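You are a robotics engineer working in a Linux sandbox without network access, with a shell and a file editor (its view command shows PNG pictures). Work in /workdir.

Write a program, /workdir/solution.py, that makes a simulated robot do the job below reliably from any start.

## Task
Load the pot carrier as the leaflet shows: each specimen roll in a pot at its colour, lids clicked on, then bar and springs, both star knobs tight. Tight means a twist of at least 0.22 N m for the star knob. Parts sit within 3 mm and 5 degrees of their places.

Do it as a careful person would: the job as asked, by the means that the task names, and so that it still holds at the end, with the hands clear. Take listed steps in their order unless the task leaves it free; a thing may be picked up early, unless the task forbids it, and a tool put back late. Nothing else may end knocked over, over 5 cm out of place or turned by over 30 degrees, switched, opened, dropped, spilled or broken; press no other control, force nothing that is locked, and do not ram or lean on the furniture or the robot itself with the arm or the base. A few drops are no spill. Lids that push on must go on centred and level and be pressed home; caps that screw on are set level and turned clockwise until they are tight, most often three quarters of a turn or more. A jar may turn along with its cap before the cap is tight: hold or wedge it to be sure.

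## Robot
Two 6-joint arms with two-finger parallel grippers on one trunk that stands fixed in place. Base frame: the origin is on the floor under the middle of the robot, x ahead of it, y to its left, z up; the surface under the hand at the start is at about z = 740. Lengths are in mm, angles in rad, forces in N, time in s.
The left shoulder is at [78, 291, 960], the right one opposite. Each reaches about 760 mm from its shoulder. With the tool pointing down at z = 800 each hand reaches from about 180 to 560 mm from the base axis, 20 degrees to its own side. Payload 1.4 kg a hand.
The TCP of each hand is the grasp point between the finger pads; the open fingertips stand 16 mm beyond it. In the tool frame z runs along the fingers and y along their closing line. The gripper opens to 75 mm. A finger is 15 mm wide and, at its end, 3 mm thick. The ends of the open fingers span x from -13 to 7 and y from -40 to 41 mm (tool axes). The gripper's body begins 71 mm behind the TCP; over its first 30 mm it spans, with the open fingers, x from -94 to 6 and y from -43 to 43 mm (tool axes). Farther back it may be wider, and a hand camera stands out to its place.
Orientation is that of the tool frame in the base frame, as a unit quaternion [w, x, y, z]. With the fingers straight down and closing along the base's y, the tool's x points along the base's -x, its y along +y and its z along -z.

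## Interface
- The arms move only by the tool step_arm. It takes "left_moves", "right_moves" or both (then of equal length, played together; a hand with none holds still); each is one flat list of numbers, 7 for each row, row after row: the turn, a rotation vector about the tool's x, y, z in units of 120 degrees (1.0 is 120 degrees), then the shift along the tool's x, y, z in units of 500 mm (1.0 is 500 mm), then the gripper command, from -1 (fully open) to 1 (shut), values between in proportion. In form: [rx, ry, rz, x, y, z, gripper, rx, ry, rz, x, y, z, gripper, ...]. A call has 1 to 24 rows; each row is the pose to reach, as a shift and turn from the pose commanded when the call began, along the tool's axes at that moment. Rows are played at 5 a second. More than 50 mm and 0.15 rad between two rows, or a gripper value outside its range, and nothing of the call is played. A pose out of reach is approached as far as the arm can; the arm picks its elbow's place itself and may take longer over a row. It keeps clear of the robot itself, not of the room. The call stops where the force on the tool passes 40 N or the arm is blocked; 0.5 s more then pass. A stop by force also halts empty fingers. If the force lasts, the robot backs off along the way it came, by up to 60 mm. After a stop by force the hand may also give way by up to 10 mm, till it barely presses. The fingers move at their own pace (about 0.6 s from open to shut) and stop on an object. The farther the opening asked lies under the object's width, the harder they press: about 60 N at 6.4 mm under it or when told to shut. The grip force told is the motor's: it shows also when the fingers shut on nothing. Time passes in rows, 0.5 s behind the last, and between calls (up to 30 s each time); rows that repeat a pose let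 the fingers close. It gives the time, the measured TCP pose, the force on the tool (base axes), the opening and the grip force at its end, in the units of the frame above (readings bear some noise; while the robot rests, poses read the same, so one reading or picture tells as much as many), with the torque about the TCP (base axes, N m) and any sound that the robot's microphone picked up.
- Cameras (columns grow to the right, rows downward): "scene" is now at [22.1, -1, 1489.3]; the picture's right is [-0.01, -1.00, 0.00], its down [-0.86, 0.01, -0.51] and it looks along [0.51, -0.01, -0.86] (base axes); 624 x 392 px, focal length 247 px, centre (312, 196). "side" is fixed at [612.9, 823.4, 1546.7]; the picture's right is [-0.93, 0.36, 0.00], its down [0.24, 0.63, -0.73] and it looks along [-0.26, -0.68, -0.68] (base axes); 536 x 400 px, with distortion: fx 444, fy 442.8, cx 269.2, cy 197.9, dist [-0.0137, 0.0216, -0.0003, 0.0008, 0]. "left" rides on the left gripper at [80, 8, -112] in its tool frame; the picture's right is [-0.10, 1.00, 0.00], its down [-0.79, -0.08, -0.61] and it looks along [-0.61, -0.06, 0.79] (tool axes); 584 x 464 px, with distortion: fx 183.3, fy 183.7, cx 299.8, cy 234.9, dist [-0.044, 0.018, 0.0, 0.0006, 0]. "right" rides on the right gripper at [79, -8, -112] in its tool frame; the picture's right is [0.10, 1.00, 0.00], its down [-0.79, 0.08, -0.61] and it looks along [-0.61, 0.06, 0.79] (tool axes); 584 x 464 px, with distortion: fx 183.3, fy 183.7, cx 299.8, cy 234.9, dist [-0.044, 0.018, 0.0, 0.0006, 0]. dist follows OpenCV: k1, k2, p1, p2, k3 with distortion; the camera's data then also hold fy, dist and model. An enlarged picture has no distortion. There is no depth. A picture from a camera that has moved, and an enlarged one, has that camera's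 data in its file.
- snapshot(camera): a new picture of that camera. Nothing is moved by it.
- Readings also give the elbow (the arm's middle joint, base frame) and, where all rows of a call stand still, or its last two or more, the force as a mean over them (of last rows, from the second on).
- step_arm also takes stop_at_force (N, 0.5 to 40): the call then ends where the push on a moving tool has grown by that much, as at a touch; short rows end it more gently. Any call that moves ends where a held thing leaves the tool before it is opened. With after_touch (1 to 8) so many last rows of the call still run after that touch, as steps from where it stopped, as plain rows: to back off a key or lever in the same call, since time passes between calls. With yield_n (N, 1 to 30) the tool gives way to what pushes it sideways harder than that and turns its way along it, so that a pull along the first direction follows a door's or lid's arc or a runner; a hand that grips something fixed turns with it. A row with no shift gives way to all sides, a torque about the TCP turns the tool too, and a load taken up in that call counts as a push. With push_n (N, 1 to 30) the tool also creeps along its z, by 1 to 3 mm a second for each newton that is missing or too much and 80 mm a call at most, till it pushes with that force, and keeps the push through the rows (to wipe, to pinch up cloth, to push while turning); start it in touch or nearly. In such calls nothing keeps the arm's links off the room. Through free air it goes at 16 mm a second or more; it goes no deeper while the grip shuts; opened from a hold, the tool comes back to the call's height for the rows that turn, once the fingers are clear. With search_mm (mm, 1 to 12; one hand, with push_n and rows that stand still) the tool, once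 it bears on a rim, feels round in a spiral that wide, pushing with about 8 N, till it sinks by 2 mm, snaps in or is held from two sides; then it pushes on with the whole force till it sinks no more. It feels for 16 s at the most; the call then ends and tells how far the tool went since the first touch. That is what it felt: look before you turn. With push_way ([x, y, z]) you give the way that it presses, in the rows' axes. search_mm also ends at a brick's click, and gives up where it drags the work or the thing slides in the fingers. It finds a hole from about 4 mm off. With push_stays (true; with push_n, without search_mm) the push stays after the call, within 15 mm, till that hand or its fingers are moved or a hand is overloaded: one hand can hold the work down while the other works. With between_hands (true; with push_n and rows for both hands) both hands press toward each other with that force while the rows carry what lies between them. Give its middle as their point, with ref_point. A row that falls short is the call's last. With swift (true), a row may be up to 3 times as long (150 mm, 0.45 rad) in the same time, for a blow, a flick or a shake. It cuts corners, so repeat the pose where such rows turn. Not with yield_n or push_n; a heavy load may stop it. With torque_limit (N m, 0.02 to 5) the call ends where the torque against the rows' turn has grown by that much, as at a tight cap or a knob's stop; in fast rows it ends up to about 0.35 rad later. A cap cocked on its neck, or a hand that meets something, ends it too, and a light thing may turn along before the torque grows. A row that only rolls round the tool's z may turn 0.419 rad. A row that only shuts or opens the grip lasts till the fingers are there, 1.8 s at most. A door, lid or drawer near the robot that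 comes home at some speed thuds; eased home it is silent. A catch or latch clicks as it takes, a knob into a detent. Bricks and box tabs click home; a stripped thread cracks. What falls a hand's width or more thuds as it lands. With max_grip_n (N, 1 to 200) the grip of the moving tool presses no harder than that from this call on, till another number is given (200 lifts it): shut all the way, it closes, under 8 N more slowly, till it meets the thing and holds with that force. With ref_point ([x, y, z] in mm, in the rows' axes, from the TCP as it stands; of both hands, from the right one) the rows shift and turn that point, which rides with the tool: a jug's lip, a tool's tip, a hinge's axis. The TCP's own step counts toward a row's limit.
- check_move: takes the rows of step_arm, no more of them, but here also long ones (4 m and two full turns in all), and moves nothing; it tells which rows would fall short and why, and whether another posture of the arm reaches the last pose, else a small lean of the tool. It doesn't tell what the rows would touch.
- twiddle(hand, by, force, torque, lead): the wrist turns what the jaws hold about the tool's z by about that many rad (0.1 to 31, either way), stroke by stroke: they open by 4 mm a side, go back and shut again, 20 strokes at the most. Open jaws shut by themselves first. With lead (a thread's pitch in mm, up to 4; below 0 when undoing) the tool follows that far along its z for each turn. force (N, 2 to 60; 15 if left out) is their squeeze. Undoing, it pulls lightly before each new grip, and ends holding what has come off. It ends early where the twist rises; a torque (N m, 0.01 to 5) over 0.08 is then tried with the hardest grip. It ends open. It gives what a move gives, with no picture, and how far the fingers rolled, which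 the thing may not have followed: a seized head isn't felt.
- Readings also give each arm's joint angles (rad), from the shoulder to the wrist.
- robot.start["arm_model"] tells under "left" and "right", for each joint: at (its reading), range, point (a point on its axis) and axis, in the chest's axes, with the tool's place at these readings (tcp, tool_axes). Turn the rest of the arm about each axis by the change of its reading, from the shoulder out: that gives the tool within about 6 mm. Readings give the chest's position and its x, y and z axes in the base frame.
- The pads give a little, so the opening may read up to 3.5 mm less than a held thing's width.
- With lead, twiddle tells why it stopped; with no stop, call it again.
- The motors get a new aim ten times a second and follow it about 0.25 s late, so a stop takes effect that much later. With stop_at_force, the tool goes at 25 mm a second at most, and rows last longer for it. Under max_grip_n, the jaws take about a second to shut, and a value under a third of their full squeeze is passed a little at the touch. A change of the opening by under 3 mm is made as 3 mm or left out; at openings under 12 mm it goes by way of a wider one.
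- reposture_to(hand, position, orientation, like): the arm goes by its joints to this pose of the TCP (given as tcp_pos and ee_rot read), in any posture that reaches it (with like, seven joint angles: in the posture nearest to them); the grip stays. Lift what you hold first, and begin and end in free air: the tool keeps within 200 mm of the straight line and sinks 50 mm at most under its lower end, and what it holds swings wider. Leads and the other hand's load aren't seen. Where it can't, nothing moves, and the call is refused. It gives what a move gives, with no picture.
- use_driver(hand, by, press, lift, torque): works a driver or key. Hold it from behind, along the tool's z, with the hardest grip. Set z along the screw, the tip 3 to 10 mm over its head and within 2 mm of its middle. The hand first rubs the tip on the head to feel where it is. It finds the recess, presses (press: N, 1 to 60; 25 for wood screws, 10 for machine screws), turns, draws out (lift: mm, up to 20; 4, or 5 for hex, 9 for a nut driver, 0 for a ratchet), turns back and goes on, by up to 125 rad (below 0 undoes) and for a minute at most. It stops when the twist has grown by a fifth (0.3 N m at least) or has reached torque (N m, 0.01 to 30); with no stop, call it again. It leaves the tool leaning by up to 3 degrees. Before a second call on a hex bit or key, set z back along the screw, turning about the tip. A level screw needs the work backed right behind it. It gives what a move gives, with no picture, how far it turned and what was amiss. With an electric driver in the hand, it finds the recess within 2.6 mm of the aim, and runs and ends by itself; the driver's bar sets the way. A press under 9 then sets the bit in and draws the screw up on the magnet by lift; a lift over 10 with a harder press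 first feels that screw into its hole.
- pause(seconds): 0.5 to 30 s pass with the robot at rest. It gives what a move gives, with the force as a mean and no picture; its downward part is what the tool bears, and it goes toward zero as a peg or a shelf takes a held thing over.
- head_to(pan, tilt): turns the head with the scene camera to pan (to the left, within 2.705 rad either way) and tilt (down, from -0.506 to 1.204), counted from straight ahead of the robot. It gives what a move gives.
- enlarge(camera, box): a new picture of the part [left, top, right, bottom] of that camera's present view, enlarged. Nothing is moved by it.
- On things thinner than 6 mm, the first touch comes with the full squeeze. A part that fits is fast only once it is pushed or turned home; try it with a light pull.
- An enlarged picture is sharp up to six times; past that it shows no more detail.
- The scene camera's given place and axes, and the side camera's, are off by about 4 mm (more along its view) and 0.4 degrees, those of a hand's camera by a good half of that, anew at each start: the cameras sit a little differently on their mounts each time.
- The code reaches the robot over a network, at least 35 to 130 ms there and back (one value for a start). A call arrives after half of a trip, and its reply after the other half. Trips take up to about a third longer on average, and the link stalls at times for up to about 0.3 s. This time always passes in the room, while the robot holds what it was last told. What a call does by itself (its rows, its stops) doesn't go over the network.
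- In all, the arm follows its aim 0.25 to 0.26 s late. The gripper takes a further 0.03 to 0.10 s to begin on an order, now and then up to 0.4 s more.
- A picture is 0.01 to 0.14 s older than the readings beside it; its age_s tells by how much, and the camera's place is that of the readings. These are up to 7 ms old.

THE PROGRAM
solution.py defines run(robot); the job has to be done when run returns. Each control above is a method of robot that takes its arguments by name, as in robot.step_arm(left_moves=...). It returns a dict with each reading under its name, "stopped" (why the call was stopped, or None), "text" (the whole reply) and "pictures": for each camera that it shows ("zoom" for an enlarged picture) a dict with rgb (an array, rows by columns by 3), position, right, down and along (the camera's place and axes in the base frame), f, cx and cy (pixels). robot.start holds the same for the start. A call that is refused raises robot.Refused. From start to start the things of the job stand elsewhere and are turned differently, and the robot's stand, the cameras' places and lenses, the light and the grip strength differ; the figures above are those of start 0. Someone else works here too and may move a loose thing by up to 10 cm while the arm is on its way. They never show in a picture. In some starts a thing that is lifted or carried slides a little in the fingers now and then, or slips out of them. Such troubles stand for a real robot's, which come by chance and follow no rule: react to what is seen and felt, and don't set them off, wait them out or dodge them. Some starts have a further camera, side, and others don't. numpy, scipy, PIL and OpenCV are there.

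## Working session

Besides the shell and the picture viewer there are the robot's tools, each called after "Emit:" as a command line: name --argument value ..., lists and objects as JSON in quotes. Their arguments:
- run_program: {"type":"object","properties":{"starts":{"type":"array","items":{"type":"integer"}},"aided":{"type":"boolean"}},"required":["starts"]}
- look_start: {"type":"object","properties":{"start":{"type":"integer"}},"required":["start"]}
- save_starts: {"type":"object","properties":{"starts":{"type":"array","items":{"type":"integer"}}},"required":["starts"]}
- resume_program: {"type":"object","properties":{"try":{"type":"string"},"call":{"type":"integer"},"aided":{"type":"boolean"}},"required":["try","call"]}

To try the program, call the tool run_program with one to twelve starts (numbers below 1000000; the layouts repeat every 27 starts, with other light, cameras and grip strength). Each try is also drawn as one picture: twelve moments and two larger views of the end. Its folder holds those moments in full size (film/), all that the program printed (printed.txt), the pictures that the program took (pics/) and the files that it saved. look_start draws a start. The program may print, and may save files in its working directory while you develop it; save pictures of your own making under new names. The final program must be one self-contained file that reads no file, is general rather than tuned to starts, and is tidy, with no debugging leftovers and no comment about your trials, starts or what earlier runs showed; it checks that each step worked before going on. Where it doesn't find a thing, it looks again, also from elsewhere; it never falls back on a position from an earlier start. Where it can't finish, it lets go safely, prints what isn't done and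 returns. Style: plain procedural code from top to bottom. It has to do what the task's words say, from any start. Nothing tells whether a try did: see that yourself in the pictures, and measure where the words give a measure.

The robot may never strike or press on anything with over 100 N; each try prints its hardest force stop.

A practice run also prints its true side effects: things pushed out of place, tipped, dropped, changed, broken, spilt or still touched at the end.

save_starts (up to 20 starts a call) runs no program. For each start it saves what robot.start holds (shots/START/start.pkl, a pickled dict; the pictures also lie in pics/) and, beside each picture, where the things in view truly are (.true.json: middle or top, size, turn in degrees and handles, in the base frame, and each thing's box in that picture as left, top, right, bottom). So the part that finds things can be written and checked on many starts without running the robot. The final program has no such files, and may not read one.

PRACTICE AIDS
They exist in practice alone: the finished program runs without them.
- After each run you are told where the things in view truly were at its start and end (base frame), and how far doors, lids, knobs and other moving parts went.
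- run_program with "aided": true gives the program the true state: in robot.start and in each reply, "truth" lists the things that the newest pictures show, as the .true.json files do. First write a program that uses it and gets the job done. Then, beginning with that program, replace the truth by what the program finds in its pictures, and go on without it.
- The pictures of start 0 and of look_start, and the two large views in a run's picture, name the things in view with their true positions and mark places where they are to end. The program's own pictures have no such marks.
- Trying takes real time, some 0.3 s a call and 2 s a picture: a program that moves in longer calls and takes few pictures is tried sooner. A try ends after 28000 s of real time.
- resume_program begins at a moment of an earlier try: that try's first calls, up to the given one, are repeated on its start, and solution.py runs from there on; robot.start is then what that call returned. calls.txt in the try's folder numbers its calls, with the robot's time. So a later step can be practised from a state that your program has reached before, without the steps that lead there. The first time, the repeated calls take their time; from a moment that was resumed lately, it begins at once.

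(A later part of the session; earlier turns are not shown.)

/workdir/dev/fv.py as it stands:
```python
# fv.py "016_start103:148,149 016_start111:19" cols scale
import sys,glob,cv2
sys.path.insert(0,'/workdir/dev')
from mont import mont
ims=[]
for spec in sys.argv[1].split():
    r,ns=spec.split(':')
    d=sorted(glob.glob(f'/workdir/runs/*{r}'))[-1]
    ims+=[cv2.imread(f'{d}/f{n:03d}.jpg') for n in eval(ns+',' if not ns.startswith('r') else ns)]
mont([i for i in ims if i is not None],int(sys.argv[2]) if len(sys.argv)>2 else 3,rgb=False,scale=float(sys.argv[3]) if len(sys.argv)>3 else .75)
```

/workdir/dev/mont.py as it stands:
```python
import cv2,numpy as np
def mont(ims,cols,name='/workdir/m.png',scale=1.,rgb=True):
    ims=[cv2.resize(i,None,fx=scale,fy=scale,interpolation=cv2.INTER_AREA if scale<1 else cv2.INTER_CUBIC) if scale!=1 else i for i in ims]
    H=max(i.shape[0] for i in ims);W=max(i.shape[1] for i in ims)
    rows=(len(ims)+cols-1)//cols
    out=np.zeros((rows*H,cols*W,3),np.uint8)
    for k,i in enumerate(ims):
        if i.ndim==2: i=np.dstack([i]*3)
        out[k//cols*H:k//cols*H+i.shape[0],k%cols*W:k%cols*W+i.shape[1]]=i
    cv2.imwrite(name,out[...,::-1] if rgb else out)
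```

```bash
cd /workdir; sed -n 36,61p runs/027_start144/log.txt | cut -c1-210; python3 dev/fv.py "027_start144:63,65,66,67,68,69,70,71,72,74,78,84" 4 0.7
```

```text
   look 52 {'pot 2': (1.0, 1.0), 'knob 1': (1.0, 0.56)}
placed pot 2 True [-0.03  0.1   0.  ] [0. 0. 0.] 167.3
checkpoint load_pot108 167.3 cpu 18 rss 261
fetch pot 3 [449.88 373.71 780.  ] 0 0.61 left [ 0. 35.] False
   way 0.5 [[477.0, -138.0, 846.0], [477.0, -138.0, 882.0], [420.0, 367.0, 883.0], [420.0, 367.0, 865.0]]
   look 54 {'pot 3': (1.0, 0.99)}
   head 56 {}
   look 58 {'pot 3': (1.0, 0.99)}
   settle 0 1.42
   look 60 {'pot 3': (1.0, 0.77)}
   settle 1 0.85
   call 115 t 187.8 left 6 {'max_grip_n': 45} F [-0.6, -0.1, -0.1] M [0.02, -0.01, 0.02] w 45.6 50.1 None []
   yaw 0 0.0
   low way [84, 84, 84, 84, 84, 84, 84, 88, 96, 96, 96, 98, 98, 98, 103, 114, 114, 116, 116]
   look 62 {'carrier': (0.9, 0.83), 'pot 3': (0.86, 0.05)}
   in hand 0.5 False [0. 0. 0.] [0. 0. 0.]
   look 64 {'carrier': (0.9, 0.83), 'pot 3': (0.85, 0.09)}
   in hand 4 False [0. 0. 0.] [0. 0. 0.]
   look 66 {'carrier': (0.9, 0.83), 'pot 3': (0.83, 0.09)}
   in hand 8 False [-0.95  0.12 -0.8 ] [-0.05 -0.91  0.  ]
   settle 6 0.82
   look 68 {'carrier': (0.69, 0.88), 'pot 3': (0.68, 0.0)}
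   in hand 0.5 False [ 2.46 -0.01 -4.24] [ -0.01 -15.98   0.  ]
   look 70 {'carrier': (0.69, 0.87), 'pot 3': (0.75, 0.28)}
   in hand 4 False [ 1.88  0.02 -7.77] [ -0.05 -18.38   0.  ]
   look 72 {'carrier': (0.69, 0.87), 'pot 3': (0.77, 0.22)}
```

View /workdir/m.png

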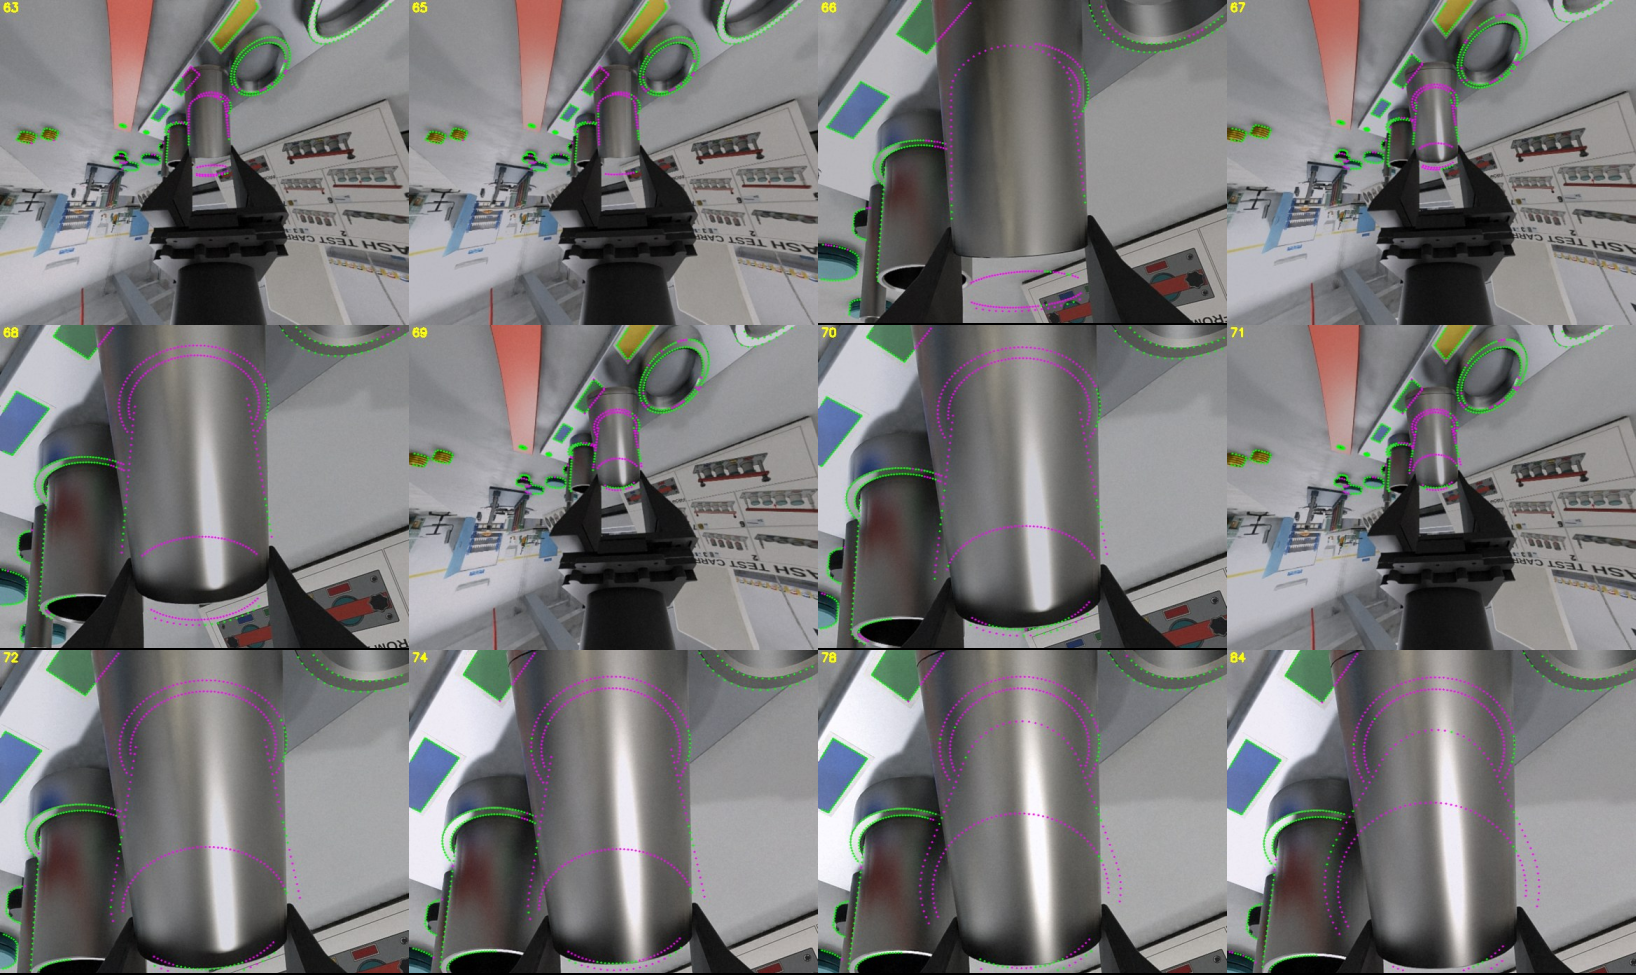

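```bash
cd /workdir; cat src/c_estimate.py
```

```text
# ----------------------------------------------------------------------------
# What is known: one Kalman filter over the arms' errors, the cameras' mounts
# and the pose of every part
# ----------------------------------------------------------------------------

FLEX = np.radians([0, 0.05, 0.025, 0.45, 1.15, 0])  # rad per N m of gravity torque
BACKLASH = np.radians([0.11, 0, 0, 0, 0, 0])  # gravity takes it up in the other joints
PLAY = np.radians([0.06, 0.045, 0.045, 0.08, 0.1, 0.07])  # what is left unexplained in each joint
BASE_PITCH = np.radians(-0.8)
MID_REACH = np.radians([0, 46, -35, -11, 0, 0])
ON_TABLE = np.array([1, 1, 0, 0, 0, 0.0])

belief = {}  # mean, covariance and the named slots in them
arms = {}  # per hand: joint angles as read, opening, load and the pose last commanded
things = {}  # per part: kind, the frame it hangs on, its nominal pose there, its shapes


def start_belief():
    """At first only this is known: a hand may be turned by degrees, but at mid reach its TCP reads nearly true."""
    belief.update(mean=np.zeros(0), cov=np.zeros((0, 0)), slots={})
    things.clear()
    set_slot("scene", [3, 3, 6, 0.007, 0.007, 0.007])
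    for hand in SIDE:
        set_slot((hand, "base"), [30, 30, 30, 0.003, 0.007, 0.003])
        set_slot((hand, "offset"), np.radians([0.5, 0.5, 0.4, 3, 2.2, 1.6]))
        set_slot((hand, "flex"), np.radians([0, 0.015, 0.025, 0.12, 0.35, 0]))
        set_slot((hand, "play"), PLAY)
        set_slot((hand, "mount"), [2, 2.5, 3.5, 0.003, 0.003, 0.003])
        value((hand, "base"))[4] = BASE_PITCH
        tool, rate = tool_frame(hand, MID_REACH)
        rows = twist_rows(np.tile(tool[:3, 3], (3, 1)), np.eye(3)) @ rate / 3.0
        correct((belief["mean"], belief["cov"]), rows.T @ rows, rows.T @ (forward(hand, MID_REACH) - tool)[:3, 3] / 3.0)


def set_slot(name, sigmas):
    """Start six values afresh at zero, with these spreads and tied to nothing."""
    if name not in belief["slots"]:
        size = len(belief["mean"])
        belief["slots"][name] = slice(size, size + 6)
        belief["mean"] = np.pad(belief["mean"], (0, 6))
        belief["cov"] = np.pad(belief["cov"], (0, 6))
    slot = belief["slots"][name]
    belief["mean"][slot] = belief["cov"][slot] = belief["cov"][:, slot] = 0
    belief["cov"][slot, slot] = np.diag(np.square(sigmas))


def loosen(name, sigmas):
    slot = belief["slots"][name]
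    belief["cov"][slot, slot] += np.diag(np.square(sigmas))


def value(name):
    return belief["mean"][belief["slots"][name]]


def joint_errors(hand, q):
    """True minus read joint angles, and the gravity torques behind the flex."""
    torques = gravity_torques(*chain(hand, q), arms[hand]["load"])
    return value((hand, "offset")) + (FLEX + value((hand, "flex"))) * torques, torques


def attach(parent, parent_rate, nominal, name):
    """A frame that hangs on another by the six values of a slot, and its twist per unit of the belief."""
    frame = parent @ nominal @ small_pose(value(name))
    axes, rate = frame[:3, :3], parent_rate.copy()
    slot = belief["slots"][name]
    rate[:3, slot] += np.hstack([(parent @ nominal)[:3, :3], np.cross(frame[:3, 3], axes.T).T])
    rate[3:, slot.start + 3:slot.stop] += axes
    return frame, rate


def base_error(hand):
    return shift(*shoulder(hand)) @ small_pose(value((hand, "base"))) @ shift(*-shoulder(hand))


def tool_pose(hand, q):
    """Where the tool truly is when the joints truly stand at q."""
    return base_error(hand) @ forward(hand, q)


def joints_for(hand, tool):
    """The true joint angles for a true tool pose, or None where the arm is too short."""
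    return solve_joints(hand, inverse(base_error(hand)) @ tool)


def tool_frame(hand, q):
    """Believed pose of a tool at these readings, and its twist per unit of the belief."""
    errors, torques = joint_errors(hand, q)
    tool, points, axes = chain(hand, q + errors + value((hand, "play")))
    base, rate = attach(*frame_of(None), shift(*shoulder(hand)), (hand, "base"))
    points, axes = apply(base, points - shoulder(hand)), axes @ base[:3, :3].T
    screws = np.hstack([np.cross(points, axes), axes]).T
    rate[:, belief["slots"][hand, "offset"]] = rate[:, belief["slots"][hand, "play"]] = screws
    rate[:, belief["slots"][hand, "flex"]] = screws * torques
    return base_error(hand) @ tool, rate


def frame_of(name):
    """Believed pose of the base (None), a tool or a part, and its twist per unit of the belief."""
    if name is None:
        return np.eye(4), np.zeros((6, len(belief["mean"])))
    if name in SIDE:
        return tool_frame(name, arms[name]["q"])
    return attach(*frame_of(things[name]["parent"]), things[name]["nominal"], name)


def where(name):
    if name in things:
        return where(things[name]["parent"]) @ things[name]["nominal"] @ small_pose(value(name))
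    return np.eye(4) if name is None else frame_of(name)[0]


def middle_of(name):
    return apply(where(name), [0, 0, SIZE[things[name]["kind"]][1] / 2])


def tilt_of(name):
    """How far (degrees) a part's axis is from upright."""
    return np.degrees(np.arccos(np.clip(where(name)[2, 2], -1, 1)))


def is_raised(name):
    """Whether a part is off the bench's top."""
    return min(apply(where(name), corners_of(solid))[:, 2].min() for solid in things[name]["solids"]) > TABLE + 2


def lies_flat(name):
    """Whether a part rests on the bench with one of its ends."""
    return abs(where(name)[2, 2]) > 0.95 and not is_raised(name)


def loose(kind=None):
    """The parts, of one kind or of any, that are neither held nor loaded."""
    return [name for name, thing in things.items() if thing["parent"] is None and thing["kind"] in ([kind] if kind else SIZE)]


def camera_frame(view):
    """Believed pose of a picture's camera and its twist; a kept picture, with no camera named, has a fixed pose."""
    if view["camera"] in SIDE:
        return attach(*frame_of(view["camera"]), HAND_CAMERA[view["camera"]], (view["camera"], "mount"))
    if view["camera"] == "scene":
        return attach(*frame_of(None), view["pose"], "scene")
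    return view["pose"], frame_of(None)[1]


def put(name, parent, nominal, sigmas):
    """Believe a part to be at this pose in its parent's frame."""
    things[name].update(parent=parent, nominal=nominal)
    set_slot(name, sigmas)


def add_thing(name, kind, frame, colours=()):
    things[name] = {"kind": kind, "colours": colours, "shapes": shapes_of(kind, colours), "solids": solids_of(kind)}
    put(name, None, frame, np.zeros(6))


def unsettle(name, spread):
    """Allow that a loose part has slid and turned; one that lies on something else may also have tilted."""
    frame, slot, raised = where(name), belief["slots"][name], is_raised(name)
    sigmas = spread * np.array([1, 1, raised, raised / 30, raised / 30, 1 / 150 if frame[2, 2] > 0.9 else 1 / 35])
    root = np.kron(np.eye(2), frame[:3, :3].T) * sigmas
    belief["cov"][slot, slot] += root @ root.T


def note_joints(hand, read):
    """Take in new motor angles; the links follow after their backlash, and what was learnt about their play fades."""
    q = np.clip(arms[hand]["q"], read - BACKLASH, read + BACKLASH)
    travel, slot = np.abs(q - arms[hand]["q"]), belief["slots"][hand, "play"]
    kept, play = np.exp(-travel / 0.15), PLAY.copy()
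    if travel[2] > 0.002 and min(q[2], arms[hand]["q"][2]) < STRAIGHT + LEAST_BEND:
        kept[2], play[2] = 0, PLAY[2] + 0.15 * max(STRAIGHT + LEAST_BEND - q[2], 0)
    belief["mean"][slot] *= kept
    belief["cov"][slot] *= kept[:, None]
    belief["cov"][:, slot] *= kept
    loosen((hand, "play"), np.sqrt((1 - kept**2) * play**2 + np.minimum(travel / 2, 0.4 * PLAY) ** 2 * kept**2))
    arms[hand].update(q=q, read=read)


def correct(prior, information, pull):
    """Set the belief to the prior corrected by a measurement, linearised at the present mean."""
    mean, cov = prior
    posterior = np.linalg.solve(np.eye(len(mean)) + cov @ information, cov)
    belief["cov"] = (posterior + posterior.T) / 2
    belief["mean"] = mean + belief["cov"] @ (pull + information @ (belief["mean"] - mean))


# ----------------------------------------------------------------------------
# Pictures: outlines of the known shapes are fitted to colour edges
# ----------------------------------------------------------------------------

SIZE_ERROR = 0.3  # mm by which a whole outline may look too large or too small


def make_view(camera, picture):
    """A picture with its lens, scaled so that the grey bench reads 1 in each colour."""
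    rgb = picture["rgb"].astype(np.float32)
    sample = rgb[::4, ::4].reshape(-1, 3) + 1
    sample = sample[sample.mean(1) > 0.55 * np.percentile(sample.mean(1), 80)]
    grey = np.ones(3)
    for spread in (0.3, 0.15, 0.08):
        scaled = sample / grey
        plain = np.ptp(scaled, axis=1) < spread * scaled.mean(1)
        grey = np.median(sample[plain], 0) if plain.sum() > 50 else grey
    axes = np.array([picture["right"], picture["down"], picture["along"]]).T
    return {"camera": camera, "rgb": rgb / (grey if grey.max() > 1 else 128).astype(np.float32), "channels": {},
            "pose": pose(Rotation.from_matrix(axes).as_matrix(), picture["position"]),
            "focal": np.array([picture["f"], picture.get("fy", picture["f"])]),
            "centre": np.array([picture["cx"], picture["cy"]]) - 0.5,
            "dist": np.array(picture.get("dist", np.zeros(5)), float), "size": np.array(rgb.shape[1::-1])}


def channel(view, name):
    """How strongly each pixel shows a colour, darkness or any pattern; about 0 on the bench."""
    if name not in view["channels"]:
        red, green, blue = cv2.split(cv2.GaussianBlur(view["rgb"], (0, 0), 0.6))
        light, window = (red + green + blue) / 3, np.ones((5, 5))
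        chroma = {"red": lambda: red - np.maximum(green, blue),
                  "yellow": lambda: np.minimum(red, green) - blue,
                  "green": lambda: 1.5 * (green - np.maximum(red, blue)),
                  "blue": lambda: 1.3 * (blue - np.maximum(red, green)),
                  "teal": lambda: 1.3 * (np.minimum(green, blue) - red)}
        if name in chroma:
            image = np.clip(chroma[name]() / (0.4 + 0.6 * light), 0, 0.9)
        elif name == "dark":
            image = 1 - np.maximum(np.maximum(red, green), blue)
        elif name == "busy":
            image = np.maximum(1 - (cv2.erode(light, window) + 0.1) / (cv2.dilate(light, window) + 0.1),
                               np.ptp([red, green, blue], axis=0) / (light + 0.2))
        else:
            gap = 2 * int(4 * view["focal"][0] / max(view["pose"][2, 3] - TABLE, 120)) + 1  # spans a roll's white seam
            image = np.clip(3 * channel(view, name.removeprefix("pale ")) - 0.1, 0, 0.4)
            image = cv2.morphologyEx(image, cv2.MORPH_CLOSE, np.ones((gap, gap)))
        view["channels"][name] = image
    return view["channels"][name]


def to_pixels(view, local):
    """Pixels of points given in the camera's frame."""
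    flat = local[..., :2] / np.maximum(local[..., 2:], 1.0)
    k1, k2, p1, p2, k3 = view["dist"]
    x, y = flat[..., 0], flat[..., 1]
    r2 = np.minimum(x * x + y * y, 5.0)
    radial = 1 + r2 * (k1 + r2 * (k2 + r2 * k3))
    bent = np.stack([x * radial + 2 * p1 * x * y + p2 * (r2 + 2 * x * x),
                     y * radial + p1 * (r2 + 2 * y * y) + 2 * p2 * x * y], -1)
    return bent * view["focal"] + view["centre"]


def sample_at(image, pixels):
    grid = np.asarray(pixels, np.float32).reshape(-1, pixels.shape[-2], 2)
    return cv2.remap(image, grid, None, cv2.INTER_LINEAR, borderMode=cv2.BORDER_REPLICATE).reshape(pixels.shape[:-1])


def in_picture(view, pixels, margin=3):
    return np.all((pixels > margin) & (pixels < view["size"] - 1 - margin), -1)


def outline(view, camera, points):
    """Samples along the outline of convex points: their places, pixels, outward normals and pixel gradients."""
    local = apply(inverse(camera), points)
    if local[:, 2].min() < 15:
        return None
    order = cv2.convexHull((1000 * local[:, :2] / local[:, 2:]).astype(np.float32), returnPoints=False).ravel()
    corners = local[np.r_[order, order[0]]]
    run = np.r_[0, np.cumsum(np.linalg.norm(np.diff(corners[:, :2] / corners[:, 2:], axis=0), axis=1))] * view["focal"][0]
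    if run[-1] < 14 or len(order) < 3:
        return None
    count = int(np.clip(run[-1] / 4, 16, 110))
    marks = (np.arange(count) + 0.5) * run[-1] / count
    index = np.searchsorted(run, marks) - 1
    share = ((marks - run[index]) / (run[index + 1] - run[index]))[:, None]
    near, far = (1 - share) / corners[index, 2:], share / corners[index + 1, 2:]
    local = (near * corners[index] + far * corners[index + 1]) / (near + far)
    pixels = to_pixels(view, local)
    slopes = (to_pixels(view, local[:, None] + 0.01 * np.eye(3)) - pixels[:, None]) / 0.01
    along = unit(np.einsum("ni,nij->nj", corners[index + 1] - corners[index], slopes))
    normals = np.c_[along[:, 1], -along[:, 0]]
    return {"places": apply(camera, local), "pixels": pixels, "normals": normals, "depth": local[:, 2],
            "slopes": camera[:3, :3] @ slopes}


def ray_hits(solid, origin, targets, swell):
    """Whether the stretches from origin to each target pass through a solid (all in the solid's frame)."""
    rays = targets - origin
    rays = np.where(np.abs(rays) < 1e-9, 1e-9, rays)
    if len(solid) == 2:
        low, high = (np.array(solid[0]) - swell - origin) / rays, (np.array(solid[1]) + swell - origin) / rays
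        enter, leave = np.minimum(low, high).max(1), np.maximum(low, high).min(1)
    else:
        x, y, radius, bottom, top = solid
        offset, square = origin[:2] - (x, y), np.sum(rays[:, :2] ** 2, 1)
        middle = -(rays[:, :2] @ offset) / square
        half = middle**2 - (offset @ offset - (radius + swell) ** 2) / square
        half = np.sqrt(np.maximum(half, 0)) - (half < 0)
        low, high = (bottom - origin[2]) / rays[:, 2], (top + swell - origin[2]) / rays[:, 2]
        enter, leave = np.maximum(middle - half, np.minimum(low, high)), np.minimum(middle + half, np.maximum(low, high))
    return (enter < leave) & (leave > 0) & ((1 - enter) * np.linalg.norm(rays, axis=1) > 3 * swell + 2)


def paint(mask, view, local):
    """Fill the outline of convex points, given in the camera's frame."""
    local = local[local[:, 2] > 5]
    if len(local) > 2:
        cv2.fillConvexPoly(mask, cv2.convexHull(np.clip(to_pixels(view, local), -3000, 3000).astype(np.int32)), 1)


def robot_mask(view):
    """Pixels in which the robot's own hands, arms or platform may hide the bench."""
    if "mask" in view:
        return view["mask"]
    camera, mask = camera_frame(view)[0], np.zeros(view["size"][::-1], np.uint8)
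    paint(mask, view, apply(inverse(camera), PLATFORM))
    for hand in SIDE:
        tool = inverse(camera) @ where(hand)
        for piece in gripper_pieces(arms[hand]["opening"]):
            paint(mask, view, apply(tool, piece))
        _, points, axes = chain(hand, arms[hand]["q"])
        elbow_tip = points[2] + LINKS[2, 2] * unit(np.cross(points[3] - points[2], axes[2]))
        joints = [points[0] - 120 * UP, *points[1:3], elbow_tip, *points[3:5], apply(where(hand), HAND_CAMERA[hand][:3, 3])]
        joints = apply(inverse(camera), joints)
        for start, end, radius in zip(joints, joints[1:], (55, 58) if hand == view["camera"] else (55, 58, 62, 52, 70, 26)):
            if min(start[2], end[2]) > 60:
                paint(mask, view, np.vstack([circle(radius, 0, count=12) + joint for joint in (start, end)]))
    reach = int(2 + view["focal"][0] * 0.012)
    view["mask"] = cv2.dilate(mask, cv2.getStructuringElement(cv2.MORPH_ELLIPSE, (2 * reach + 1,) * 2))
    return view["mask"]


def visible_outlines(view, names):
    """The outlines of these parts as they should appear, without the samples that something hides."""
    camera, camera_rate = camera_frame(view)
    found = []
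    for name in names:
        frame, rate = frame_of(name)
        eye = apply(inverse(frame), camera[:3, 3])
        for form in things[name]["shapes"]:
            edge_on = form["flat"] and unit(eye - form["points"].mean(0))[2] < 0.2
            line = None if edge_on else outline(view, camera, apply(frame, form["points"]))
            if line is not None and in_picture(view, line["pixels"]).sum() > 4:
                line["pixels"] -= 0.5 * form["sign"] * line["normals"]  # blur makes a dark or coloured patch look smaller
                for cover in form["covers"]:
                    line["depth"][ray_hits(cover, eye, apply(inverse(frame), line["places"]), 0.5)] = 0
                found.append({**line, "thing": name, "shape": form, "rate": rate - camera_rate, "total": len(line["depth"])})
    if not found:
        return found
    places, pixels, depth = (np.concatenate([line[key] for line in found]) for key in ("places", "pixels", "depth"))
    owners = np.concatenate([[line["thing"]] * line["total"] for line in found])
    seen = in_picture(view, pixels) & (depth > 45) & (sample_at(robot_mask(view), pixels) == 0)
    for name in things:
        frame, check = where(name), np.flatnonzero(seen if name == "carrier" else seen & (owners != name))
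        origin, targets = apply(inverse(frame), camera[:3, 3]), apply(inverse(frame), places[check])
        for solid in things[name]["solids"]:
            seen[check[ray_hits(solid, origin, targets, -0.8 if name == "carrier" else 1.0)]] = False
    for line, keep in zip(found, np.split(seen, np.cumsum([line["total"] for line in found])[:-1])):
        for key in ("places", "pixels", "normals", "depth", "slopes"):
            line[key] = line[key][keep]
    return [line for line in found if len(line["depth"]) > 4]


def twist_rows(places, gradients):
    return np.c_[gradients, np.cross(places, gradients)]


def blur_of(view, line):
    """Half the width (px) over which an edge of this outline is judged."""
    return float(np.clip(line["shape"]["error"] * view["focal"][0] / line["depth"].mean(), 1.0, 4.0))


def contrast(view, line, moves):
    """How well an outline, moved by each of these pixel offsets, parts its colour from the surroundings."""
    image, step = channel(view, line["shape"]["channel"]), (0.7 + blur_of(view, line)) * line["normals"]
    pixels = line["pixels"] + moves[:, None]
    drop = sample_at(image, pixels - step) - sample_at(image, pixels + step)
    return np.clip(drop if line["shape"]["sign"] else np.abs(drop), -0.1, 0.35).mean(1) / 0.35


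def best_move(view, line, spread):
    """The pixel offset at which an outline fits best, within a covariance, and its score."""
    reach = np.minimum(3.5 * np.sqrt(np.diag(spread)), 110)
    step = max(1.0, reach.max() / 30)
    moves = np.stack(np.meshgrid(*[np.arange(-r, r + step, step) for r in reach]), -1).reshape(-1, 2)
    distance = np.einsum("ni,ij,nj->n", moves, np.linalg.inv(spread), moves)
    moves, distance = moves[distance < 13], distance[distance < 13]
    scores = contrast(view, line, moves)
    best = np.argmax(scores - 0.012 * distance)
    return moves[best], scores[best]


def align_roughly(view, names):
    """Find whole outlines one by one, each narrowing the search for the next."""
    mean = belief["mean"].copy()
    lines = [line for line in visible_outlines(view, names) if line["shape"]["sign"] > 0 and len(line["depth"]) > 0.45 * line["total"]]
    for line in sorted(lines, key=lambda line: (line["shape"]["channel"] == "dark", line["thing"] != "carrier", line["depth"].mean())):
        rows = twist_rows(np.tile(line["places"].mean(0), (2, 1)), line["slopes"].mean(0).T) @ line["rate"]
        noise = np.eye(2) * (1.0 + 0.01 * np.ptp(line["pixels"], axis=0).max() + blur_of(view, line)) ** 2
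        spread = rows @ belief["cov"] @ rows.T + noise
        if np.trace(spread) < 2 * np.trace(noise) or np.trace(spread) > 2 * 70**2:
            continue
        move, score = best_move(view, {**line, "pixels": line["pixels"] + rows @ (belief["mean"] - mean)}, spread)
        if score > 0.4:
            gain = belief["cov"] @ rows.T @ np.linalg.inv(spread)
            belief["mean"] = belief["mean"] + gain @ move
            belief["cov"] = belief["cov"] - gain @ rows @ belief["cov"]


def find_edges(view, line, reach):
    """Offset along each normal to the best edge within reach (px), and that edge's strength."""
    half = blur_of(view, line)
    steps = np.arange(-int(2 * (reach.max() + half)) - 2, int(2 * (reach.max() + half)) + 3) / 2
    image, along = channel(view, line["shape"]["channel"]), line["normals"][:, ::-1] * [-1, 1]
    pixels = line["pixels"][:, None] + steps[:, None] * line["normals"][:, None]
    profile = np.mean([sample_at(image, pixels + side * along[:, None]) for side in (-1, 0, 1)], 0)
    gap = int(round(2 * half))
    drop = profile[:, :-2 * gap] - profile[:, 2 * gap:]
    drop = cv2.blur(drop, (2 * (gap // 2) - 1, 1))
    drop, steps = (drop * line["shape"]["sign"] if line["shape"]["sign"] else np.abs(drop)), steps[gap:-gap]
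    left, middle, right = drop[:, :-2], drop[:, 1:-1], drop[:, 2:]
    peaks = (middle >= left) & (middle > right) & (np.abs(steps[1:-1]) <= reach[:, None])
    worth = np.where(peaks, middle * np.exp(-1.2 * (steps[1:-1] / reach[:, None]) ** 2), -1)
    pick = np.arange(len(drop)), worth.argmax(1)
    fine = (left[pick] - right[pick]) / np.minimum(left[pick] - 2 * middle[pick] + right[pick], -1e-6) / 4
    return steps[1:-1][pick[1]] + np.clip(fine, -0.25, 0.25), np.where(worth[pick] > 0, middle[pick], 0)


def fit_view(view, names, rounds=4):
    """Correct the belief by one picture; returns per part the share of its outline in view and of that found."""
    prior = belief["mean"].copy(), belief["cov"].copy()
    align_roughly(view, names)
    for number in range(rounds):
        lines = visible_outlines(view, names)
        information, pull = np.zeros_like(belief["cov"]), np.zeros_like(belief["mean"])
        for line in lines:
            rows = twist_rows(line["places"], np.einsum("nij,nj->ni", line["slopes"], line["normals"]))
            noise = np.hypot(0.3, line["shape"]["error"] * view["focal"][0] / line["depth"])
            spread = np.sqrt(np.einsum("ni,ij,nj->n", rows, line["rate"] @ belief["cov"] @ line["rate"].T, rows) + 1e-9)
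            slack = np.minimum(np.hypot(spread, noise) + 1.0 * 0.4**number, 12)
            line["offset"], strength = find_edges(view, line, 3 * slack + 0.5)
            faint = 0.12 if line["shape"]["sign"] else 0.05
            line["good"] = (strength > faint) & (np.abs(line["offset"]) < 2.5 * noise + 0.7)
            weights = (strength > faint) / (1 + (line["offset"] / (1.5 * slack)) ** 2) ** 2 / noise**2 * 6 / line["total"]
            line["weights"] = weights = weights * ((strength > faint).mean() > 0.35) * (line["shape"]["sign"] != 0 or number > 0)
            size_weight = (line["depth"].mean() / view["focal"][0] / SIZE_ERROR) ** 2
            rows_apart = rows - weights @ rows / (weights.sum() + size_weight)
            information += line["rate"].T @ (rows_apart.T * weights @ rows) @ line["rate"]
            pull += line["rate"].T @ (rows_apart.T @ (weights * line["offset"]))
        correct(prior, information, pull)
    view["lines"] = lines
    support = {}
    for name in names:
        own = [line for line in lines if line["thing"] == name]
        own = [line for line in own if line["shape"]["sign"]] if name == "carrier" else own[:1]
        seen = sum(len(line["good"]) for line in own)
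        support[name] = (seen / max(sum(line["total"] for line in own), 1), sum(line["good"].sum() for line in own) / max(seen, 1))
    return support
```

```bash
cd /workdir; for d in runs/02[67]_*; do echo "$d $(grep -c 'in hand' $d/log.txt) fail0.5: $(grep -c 'in hand 0.5 False' $d/log.txt) fail8: $(grep -c 'in hand 8 False' $d/log.txt) left: $(grep -c 'left the tool' $d/log.txt)"; done; sed -n 590,668p runs/027_start145/log.txt | cut -c1-200
```

```text
runs/026_start113 35 fail0.5: 0 fail8: 0 left: 0
runs/026_start115 47 fail0.5: 3 fail8: 0 left: 0
runs/026_start127 42 fail0.5: 0 fail8: 0 left: 0
runs/026_start131 38 fail0.5: 0 fail8: 0 left: 0
runs/026_start57 46 fail0.5: 1 fail8: 1 left: 0
runs/026_start59 57 fail0.5: 1 fail8: 0 left: 0
runs/026_start61 36 fail0.5: 0 fail8: 0 left: 0
runs/026_start65 28 fail0.5: 0 fail8: 0 left: 0
runs/026_start72 124 fail0.5: 0 fail8: 0 left: 0
runs/026_start73 41 fail0.5: 0 fail8: 0 left: 0
runs/026_start77 38 fail0.5: 0 fail8: 0 left: 0
runs/026_start84 40 fail0.5: 0 fail8: 0 left: 0
runs/027_start113 49 fail0.5: 0 fail8: 0 left: 0
runs/027_start140 47 fail0.5: 0 fail8: 0 left: 0
runs/027_start141 46 fail0.5: 0 fail8: 0 left: 0
runs/027_start143 95 fail0.5: 2 fail8: 0 left: 0
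runs/027_start144 88 fail0.5: 17 fail8: 17 left: 0
runs/027_start145 84 fail0.5: 11 fail8: 1 left: 1
runs/027_start147 46 fail0.5: 1 fail8: 0 left: 0
runs/027_start148 41 fail0.5: 0 fail8: 0 left: 0
runs/027_start153 48 fail0.5: 1 fail8: 0 left: 0
runs/027_start65 46 fail0.5: 1 fail8: 1 left: 0
runs/027_start72 45 fail0.5: 0 fail8: 0 left: 0
runs/027_start77 39 fail0.5: 0 fail8: 0 left: 1
   in hand 8 True [-1.1   0.07 -7.43] [ 0.   -3.64  0.  ]
   settle 6 11.39
   look 409 {'spring 2': (0.62, 0.97), 'knob 1': (0.77, 0.59)}
   in hand 0.5 True [-0.07  0.07 -7.48] [ 0.01 -4.    0.  ]
   settle 6 11.86
   look 411 {'spring 2': (0.92, 0.87), 'knob 1': (0.7, 0.43)}
   in hand 0.5 True [-0.01  0.07 -7.54] [ 0.01 -4.04  0.  ]
   settle 6 11.48
   look 413 {'lid 4': (0.43, 0.38), 'spring 2': (0.91, 0.98), 'knob 1': (0.68, 0.51)}
   in hand 0.5 True [ 0.03  0.07 -7.6 ] [ 0.01 -4.    0.  ]
   settle 6 18.27
   peck 0 5.0 [ -3.36 -10.86   2.6 ]
   settle 6 36.86
   look 415 {'lid 4': (0.45, 0.79), 'spring 2': (0.4, 0.29), 'knob 1': (0.76, 0.46)}
   in hand 0.5 True [ 0.21  0.06 -7.7 ] [ 0.02 -3.92  0.  ]
   settle 6 33.36
   look 417 {'lid 2': (0.46, 0.45), 'lid 4': (0.45, 0.87), 'spring 2': (0.68, 0.55), 'knob 1': (0.78, 0.4)}
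   in hand 0.5 True [ 0.31  0.06 -7.79] [ 0.02 -3.78  0.  ]
   call 1224 t 1595.8 right 2 {} F [-3.6, -1.5, 0.0] M [0.03, -0.04, 0.02] w 34.5 52.0 stopped in row 2 (right hand): the arm was blocked; the commanded pose is now the measured one []
MISHAP the right arm has met something 1595.8 {'call': 807, 'pic': 417}
   low way None
   way 17.91 [[528.0, 29.0, 851.0], [473.0, -12.0, 985.0], [396.0, -401.0, 985.0], [393.0, -401.0, 787.0]]
   look 419 {'knob 1': (0.78, 0.49)}
   in hand 0.5 True [ 0.34  0.07 -7.87] [ 0.02 -3.29  0.  ]
   settle 4 1.58
   look 421 {'knob 1': (1.0, 0.83)}
   way 0.43 [[369.0, -389.0, 803.0], [370.0, -389.0, 847.0], [-67.0, -517.0, 1003.0], [-67.0, -517.0, 1003.0]]
fetch knob 2 [ 555.27 -397.33  752.5 ] 0 2.21 right [ 0. 40.] False
   way 0.51 [[-70.0, -528.0, 1018.0], [-70.0, -528.0, 1020.0], [540.0, -387.0, 1010.0], [538.0, -387.0, 848.0]]
   look 430 {'knob 2': (1.0, 0.85)}
   head 432 {}
   look 434 {'knob 2': (1.0, 0.81)}
   settle 3 2.46
   look 436 {'knob 2': (1.0, 0.81)}
   settle 4 0.96
   call 1273 t 1668.8 right 6 {'max_grip_n': 50} F [-0.5, -0.8, -0.3] M [0.0, 0.0, 0.03] w 35.0 51.7 None []
   yaw 0 0.77
   low way [39, 39, 39, 39, 39, 39, 39, 39, 39, 39, 39, 39, 39, 39, 39, 39, 55, 78, 101, 125, 149, 169, 185, 185]
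   look 438 {'spring 2': (0.9, 1.0), 'knob 2': (0.65, 0.3)}
   in hand 0.5 False [ 0.14 -0.17  0.41] [-0.02 -0.2   0.  ]
   look 440 {'spring 2': (0.9, 1.0), 'knob 2': (0.65, 0.3)}
   in hand 4 False [ 0.36 -0.18  0.54] [-0.04 -1.63  0.  ]
   look 442 {'spring 2': (0.85, 1.0), 'knob 2': (0.74, 0.75)}
   in hand 8 True [ 0.08 -0.35 -7.28] [-0.05 -3.48  0.  ]
   settle 6 18.38
   look 444 {'lid 4': (0.46, 0.41), 'spring 2': (0.82, 0.94), 'knob 2': (0.73, 0.71)}
   in hand 0.5 True [ 0.23 -0.33 -7.46] [-0.05 -3.64  0.  ]
   settle 6 14.9
   look 446 {'spring 2': (0.81, 0.27), 'knob 2': (0.75, 0.74)}
   in hand 0.5 True [ 0.27 -0.33 -7.59] [-0.05 -3.64  0.  ]
   settle 6 25.57
   look 448 {'lid 4': (0.46, 0.46), 'spring 2': (0.82, 0.89), 'knob 2': (0.69, 0.68)}
   in hand 0.5 True [ 0.18 -0.33 -7.46] [-0.05 -3.55  0.  ]
   settle 6 17.71
   peck 0 5.0 [ 1.91 16.55 10.26]
   settle 6 21.77
   look 450 {'lid 4': (0.46, 0.39), 'spring 2': (0.66, 0.81), 'knob 2': (0.75, 0.68)}
   in hand 0.5 True [ 0.13 -0.33 -7.43] [-0.05 -3.57  0.  ]
   settle 6 40.38
   look 452 {'carrier': (1.0, 0.05), 'lid 4': (0.46, 0.03), 'spring 2': (0.76, 0.36), 'knob 2': (0.67, 0.75)}
   in hand 0.5 True [ 0.11 -0.34 -7.43] [-0.04 -3.64  0.  ]
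   settle 6 17.64
   look 454 {'spring 2': (0.59, 0.92), 'knob 2': (0.75, 0.73)}
   in hand 0.5 True [ 0.04 -0.35 -7.4 ] [-0.03 -3.64  0.  ]
   settle 6 37.33
   peck 1 5.0 [ -9.36  12.3  -12.5 ]
   down [-11.37   8.54 -17.67]
   twists [ 0.01 -0.02] 35.0 [  2.8    2.6  -10.75   0.09   0.02  -0.02]
   call 1360 t 1754.9 right 3 {} F [0.5, 0.9, -0.1] M [0.04, 0.09, -0.03] w 50.0 0.3 stopped in row 2 (right hand): the force on the tool passed its limit at 46 N (the readings are from after the stop
   look 456 {'spring 2': (0.77, 0.91), 'knob 2': (0.78, 0.09)}
   way 0.56 [[535.0, 50.0, 914.0], [505.0, 26.0, 987.0], [-67.0, -517.0, 1003.0], [-67.0, -517.0, 1003.0]]
   head 458 {'bar': (0.47, 0.42), 'knob 2': (1.0, 0.2)}
placed knob 2 False [-0.06 -0.01 -1.21] [0. 0. 0.] 1772.8
MISHAP the knob 2 is not in its place 1772.8 {'call': 910, 'pic': 458}
fetch knob 1 [ 376.52 -405.57  752.5 ] 0 3.65 right [-24.  45.] False
   way 0.43 [[-67.0, -516.0, 1000.0], [-67.0, -516.0, 1000.0], [365.0, -377.0, 851.0], [365.0, -377.0, 851.0]]
   look 467 {'knob 1': (1.0, 0.85)}
   head 469 {}
   look 471 {'knob 1': (1.0, 0.81)}
```

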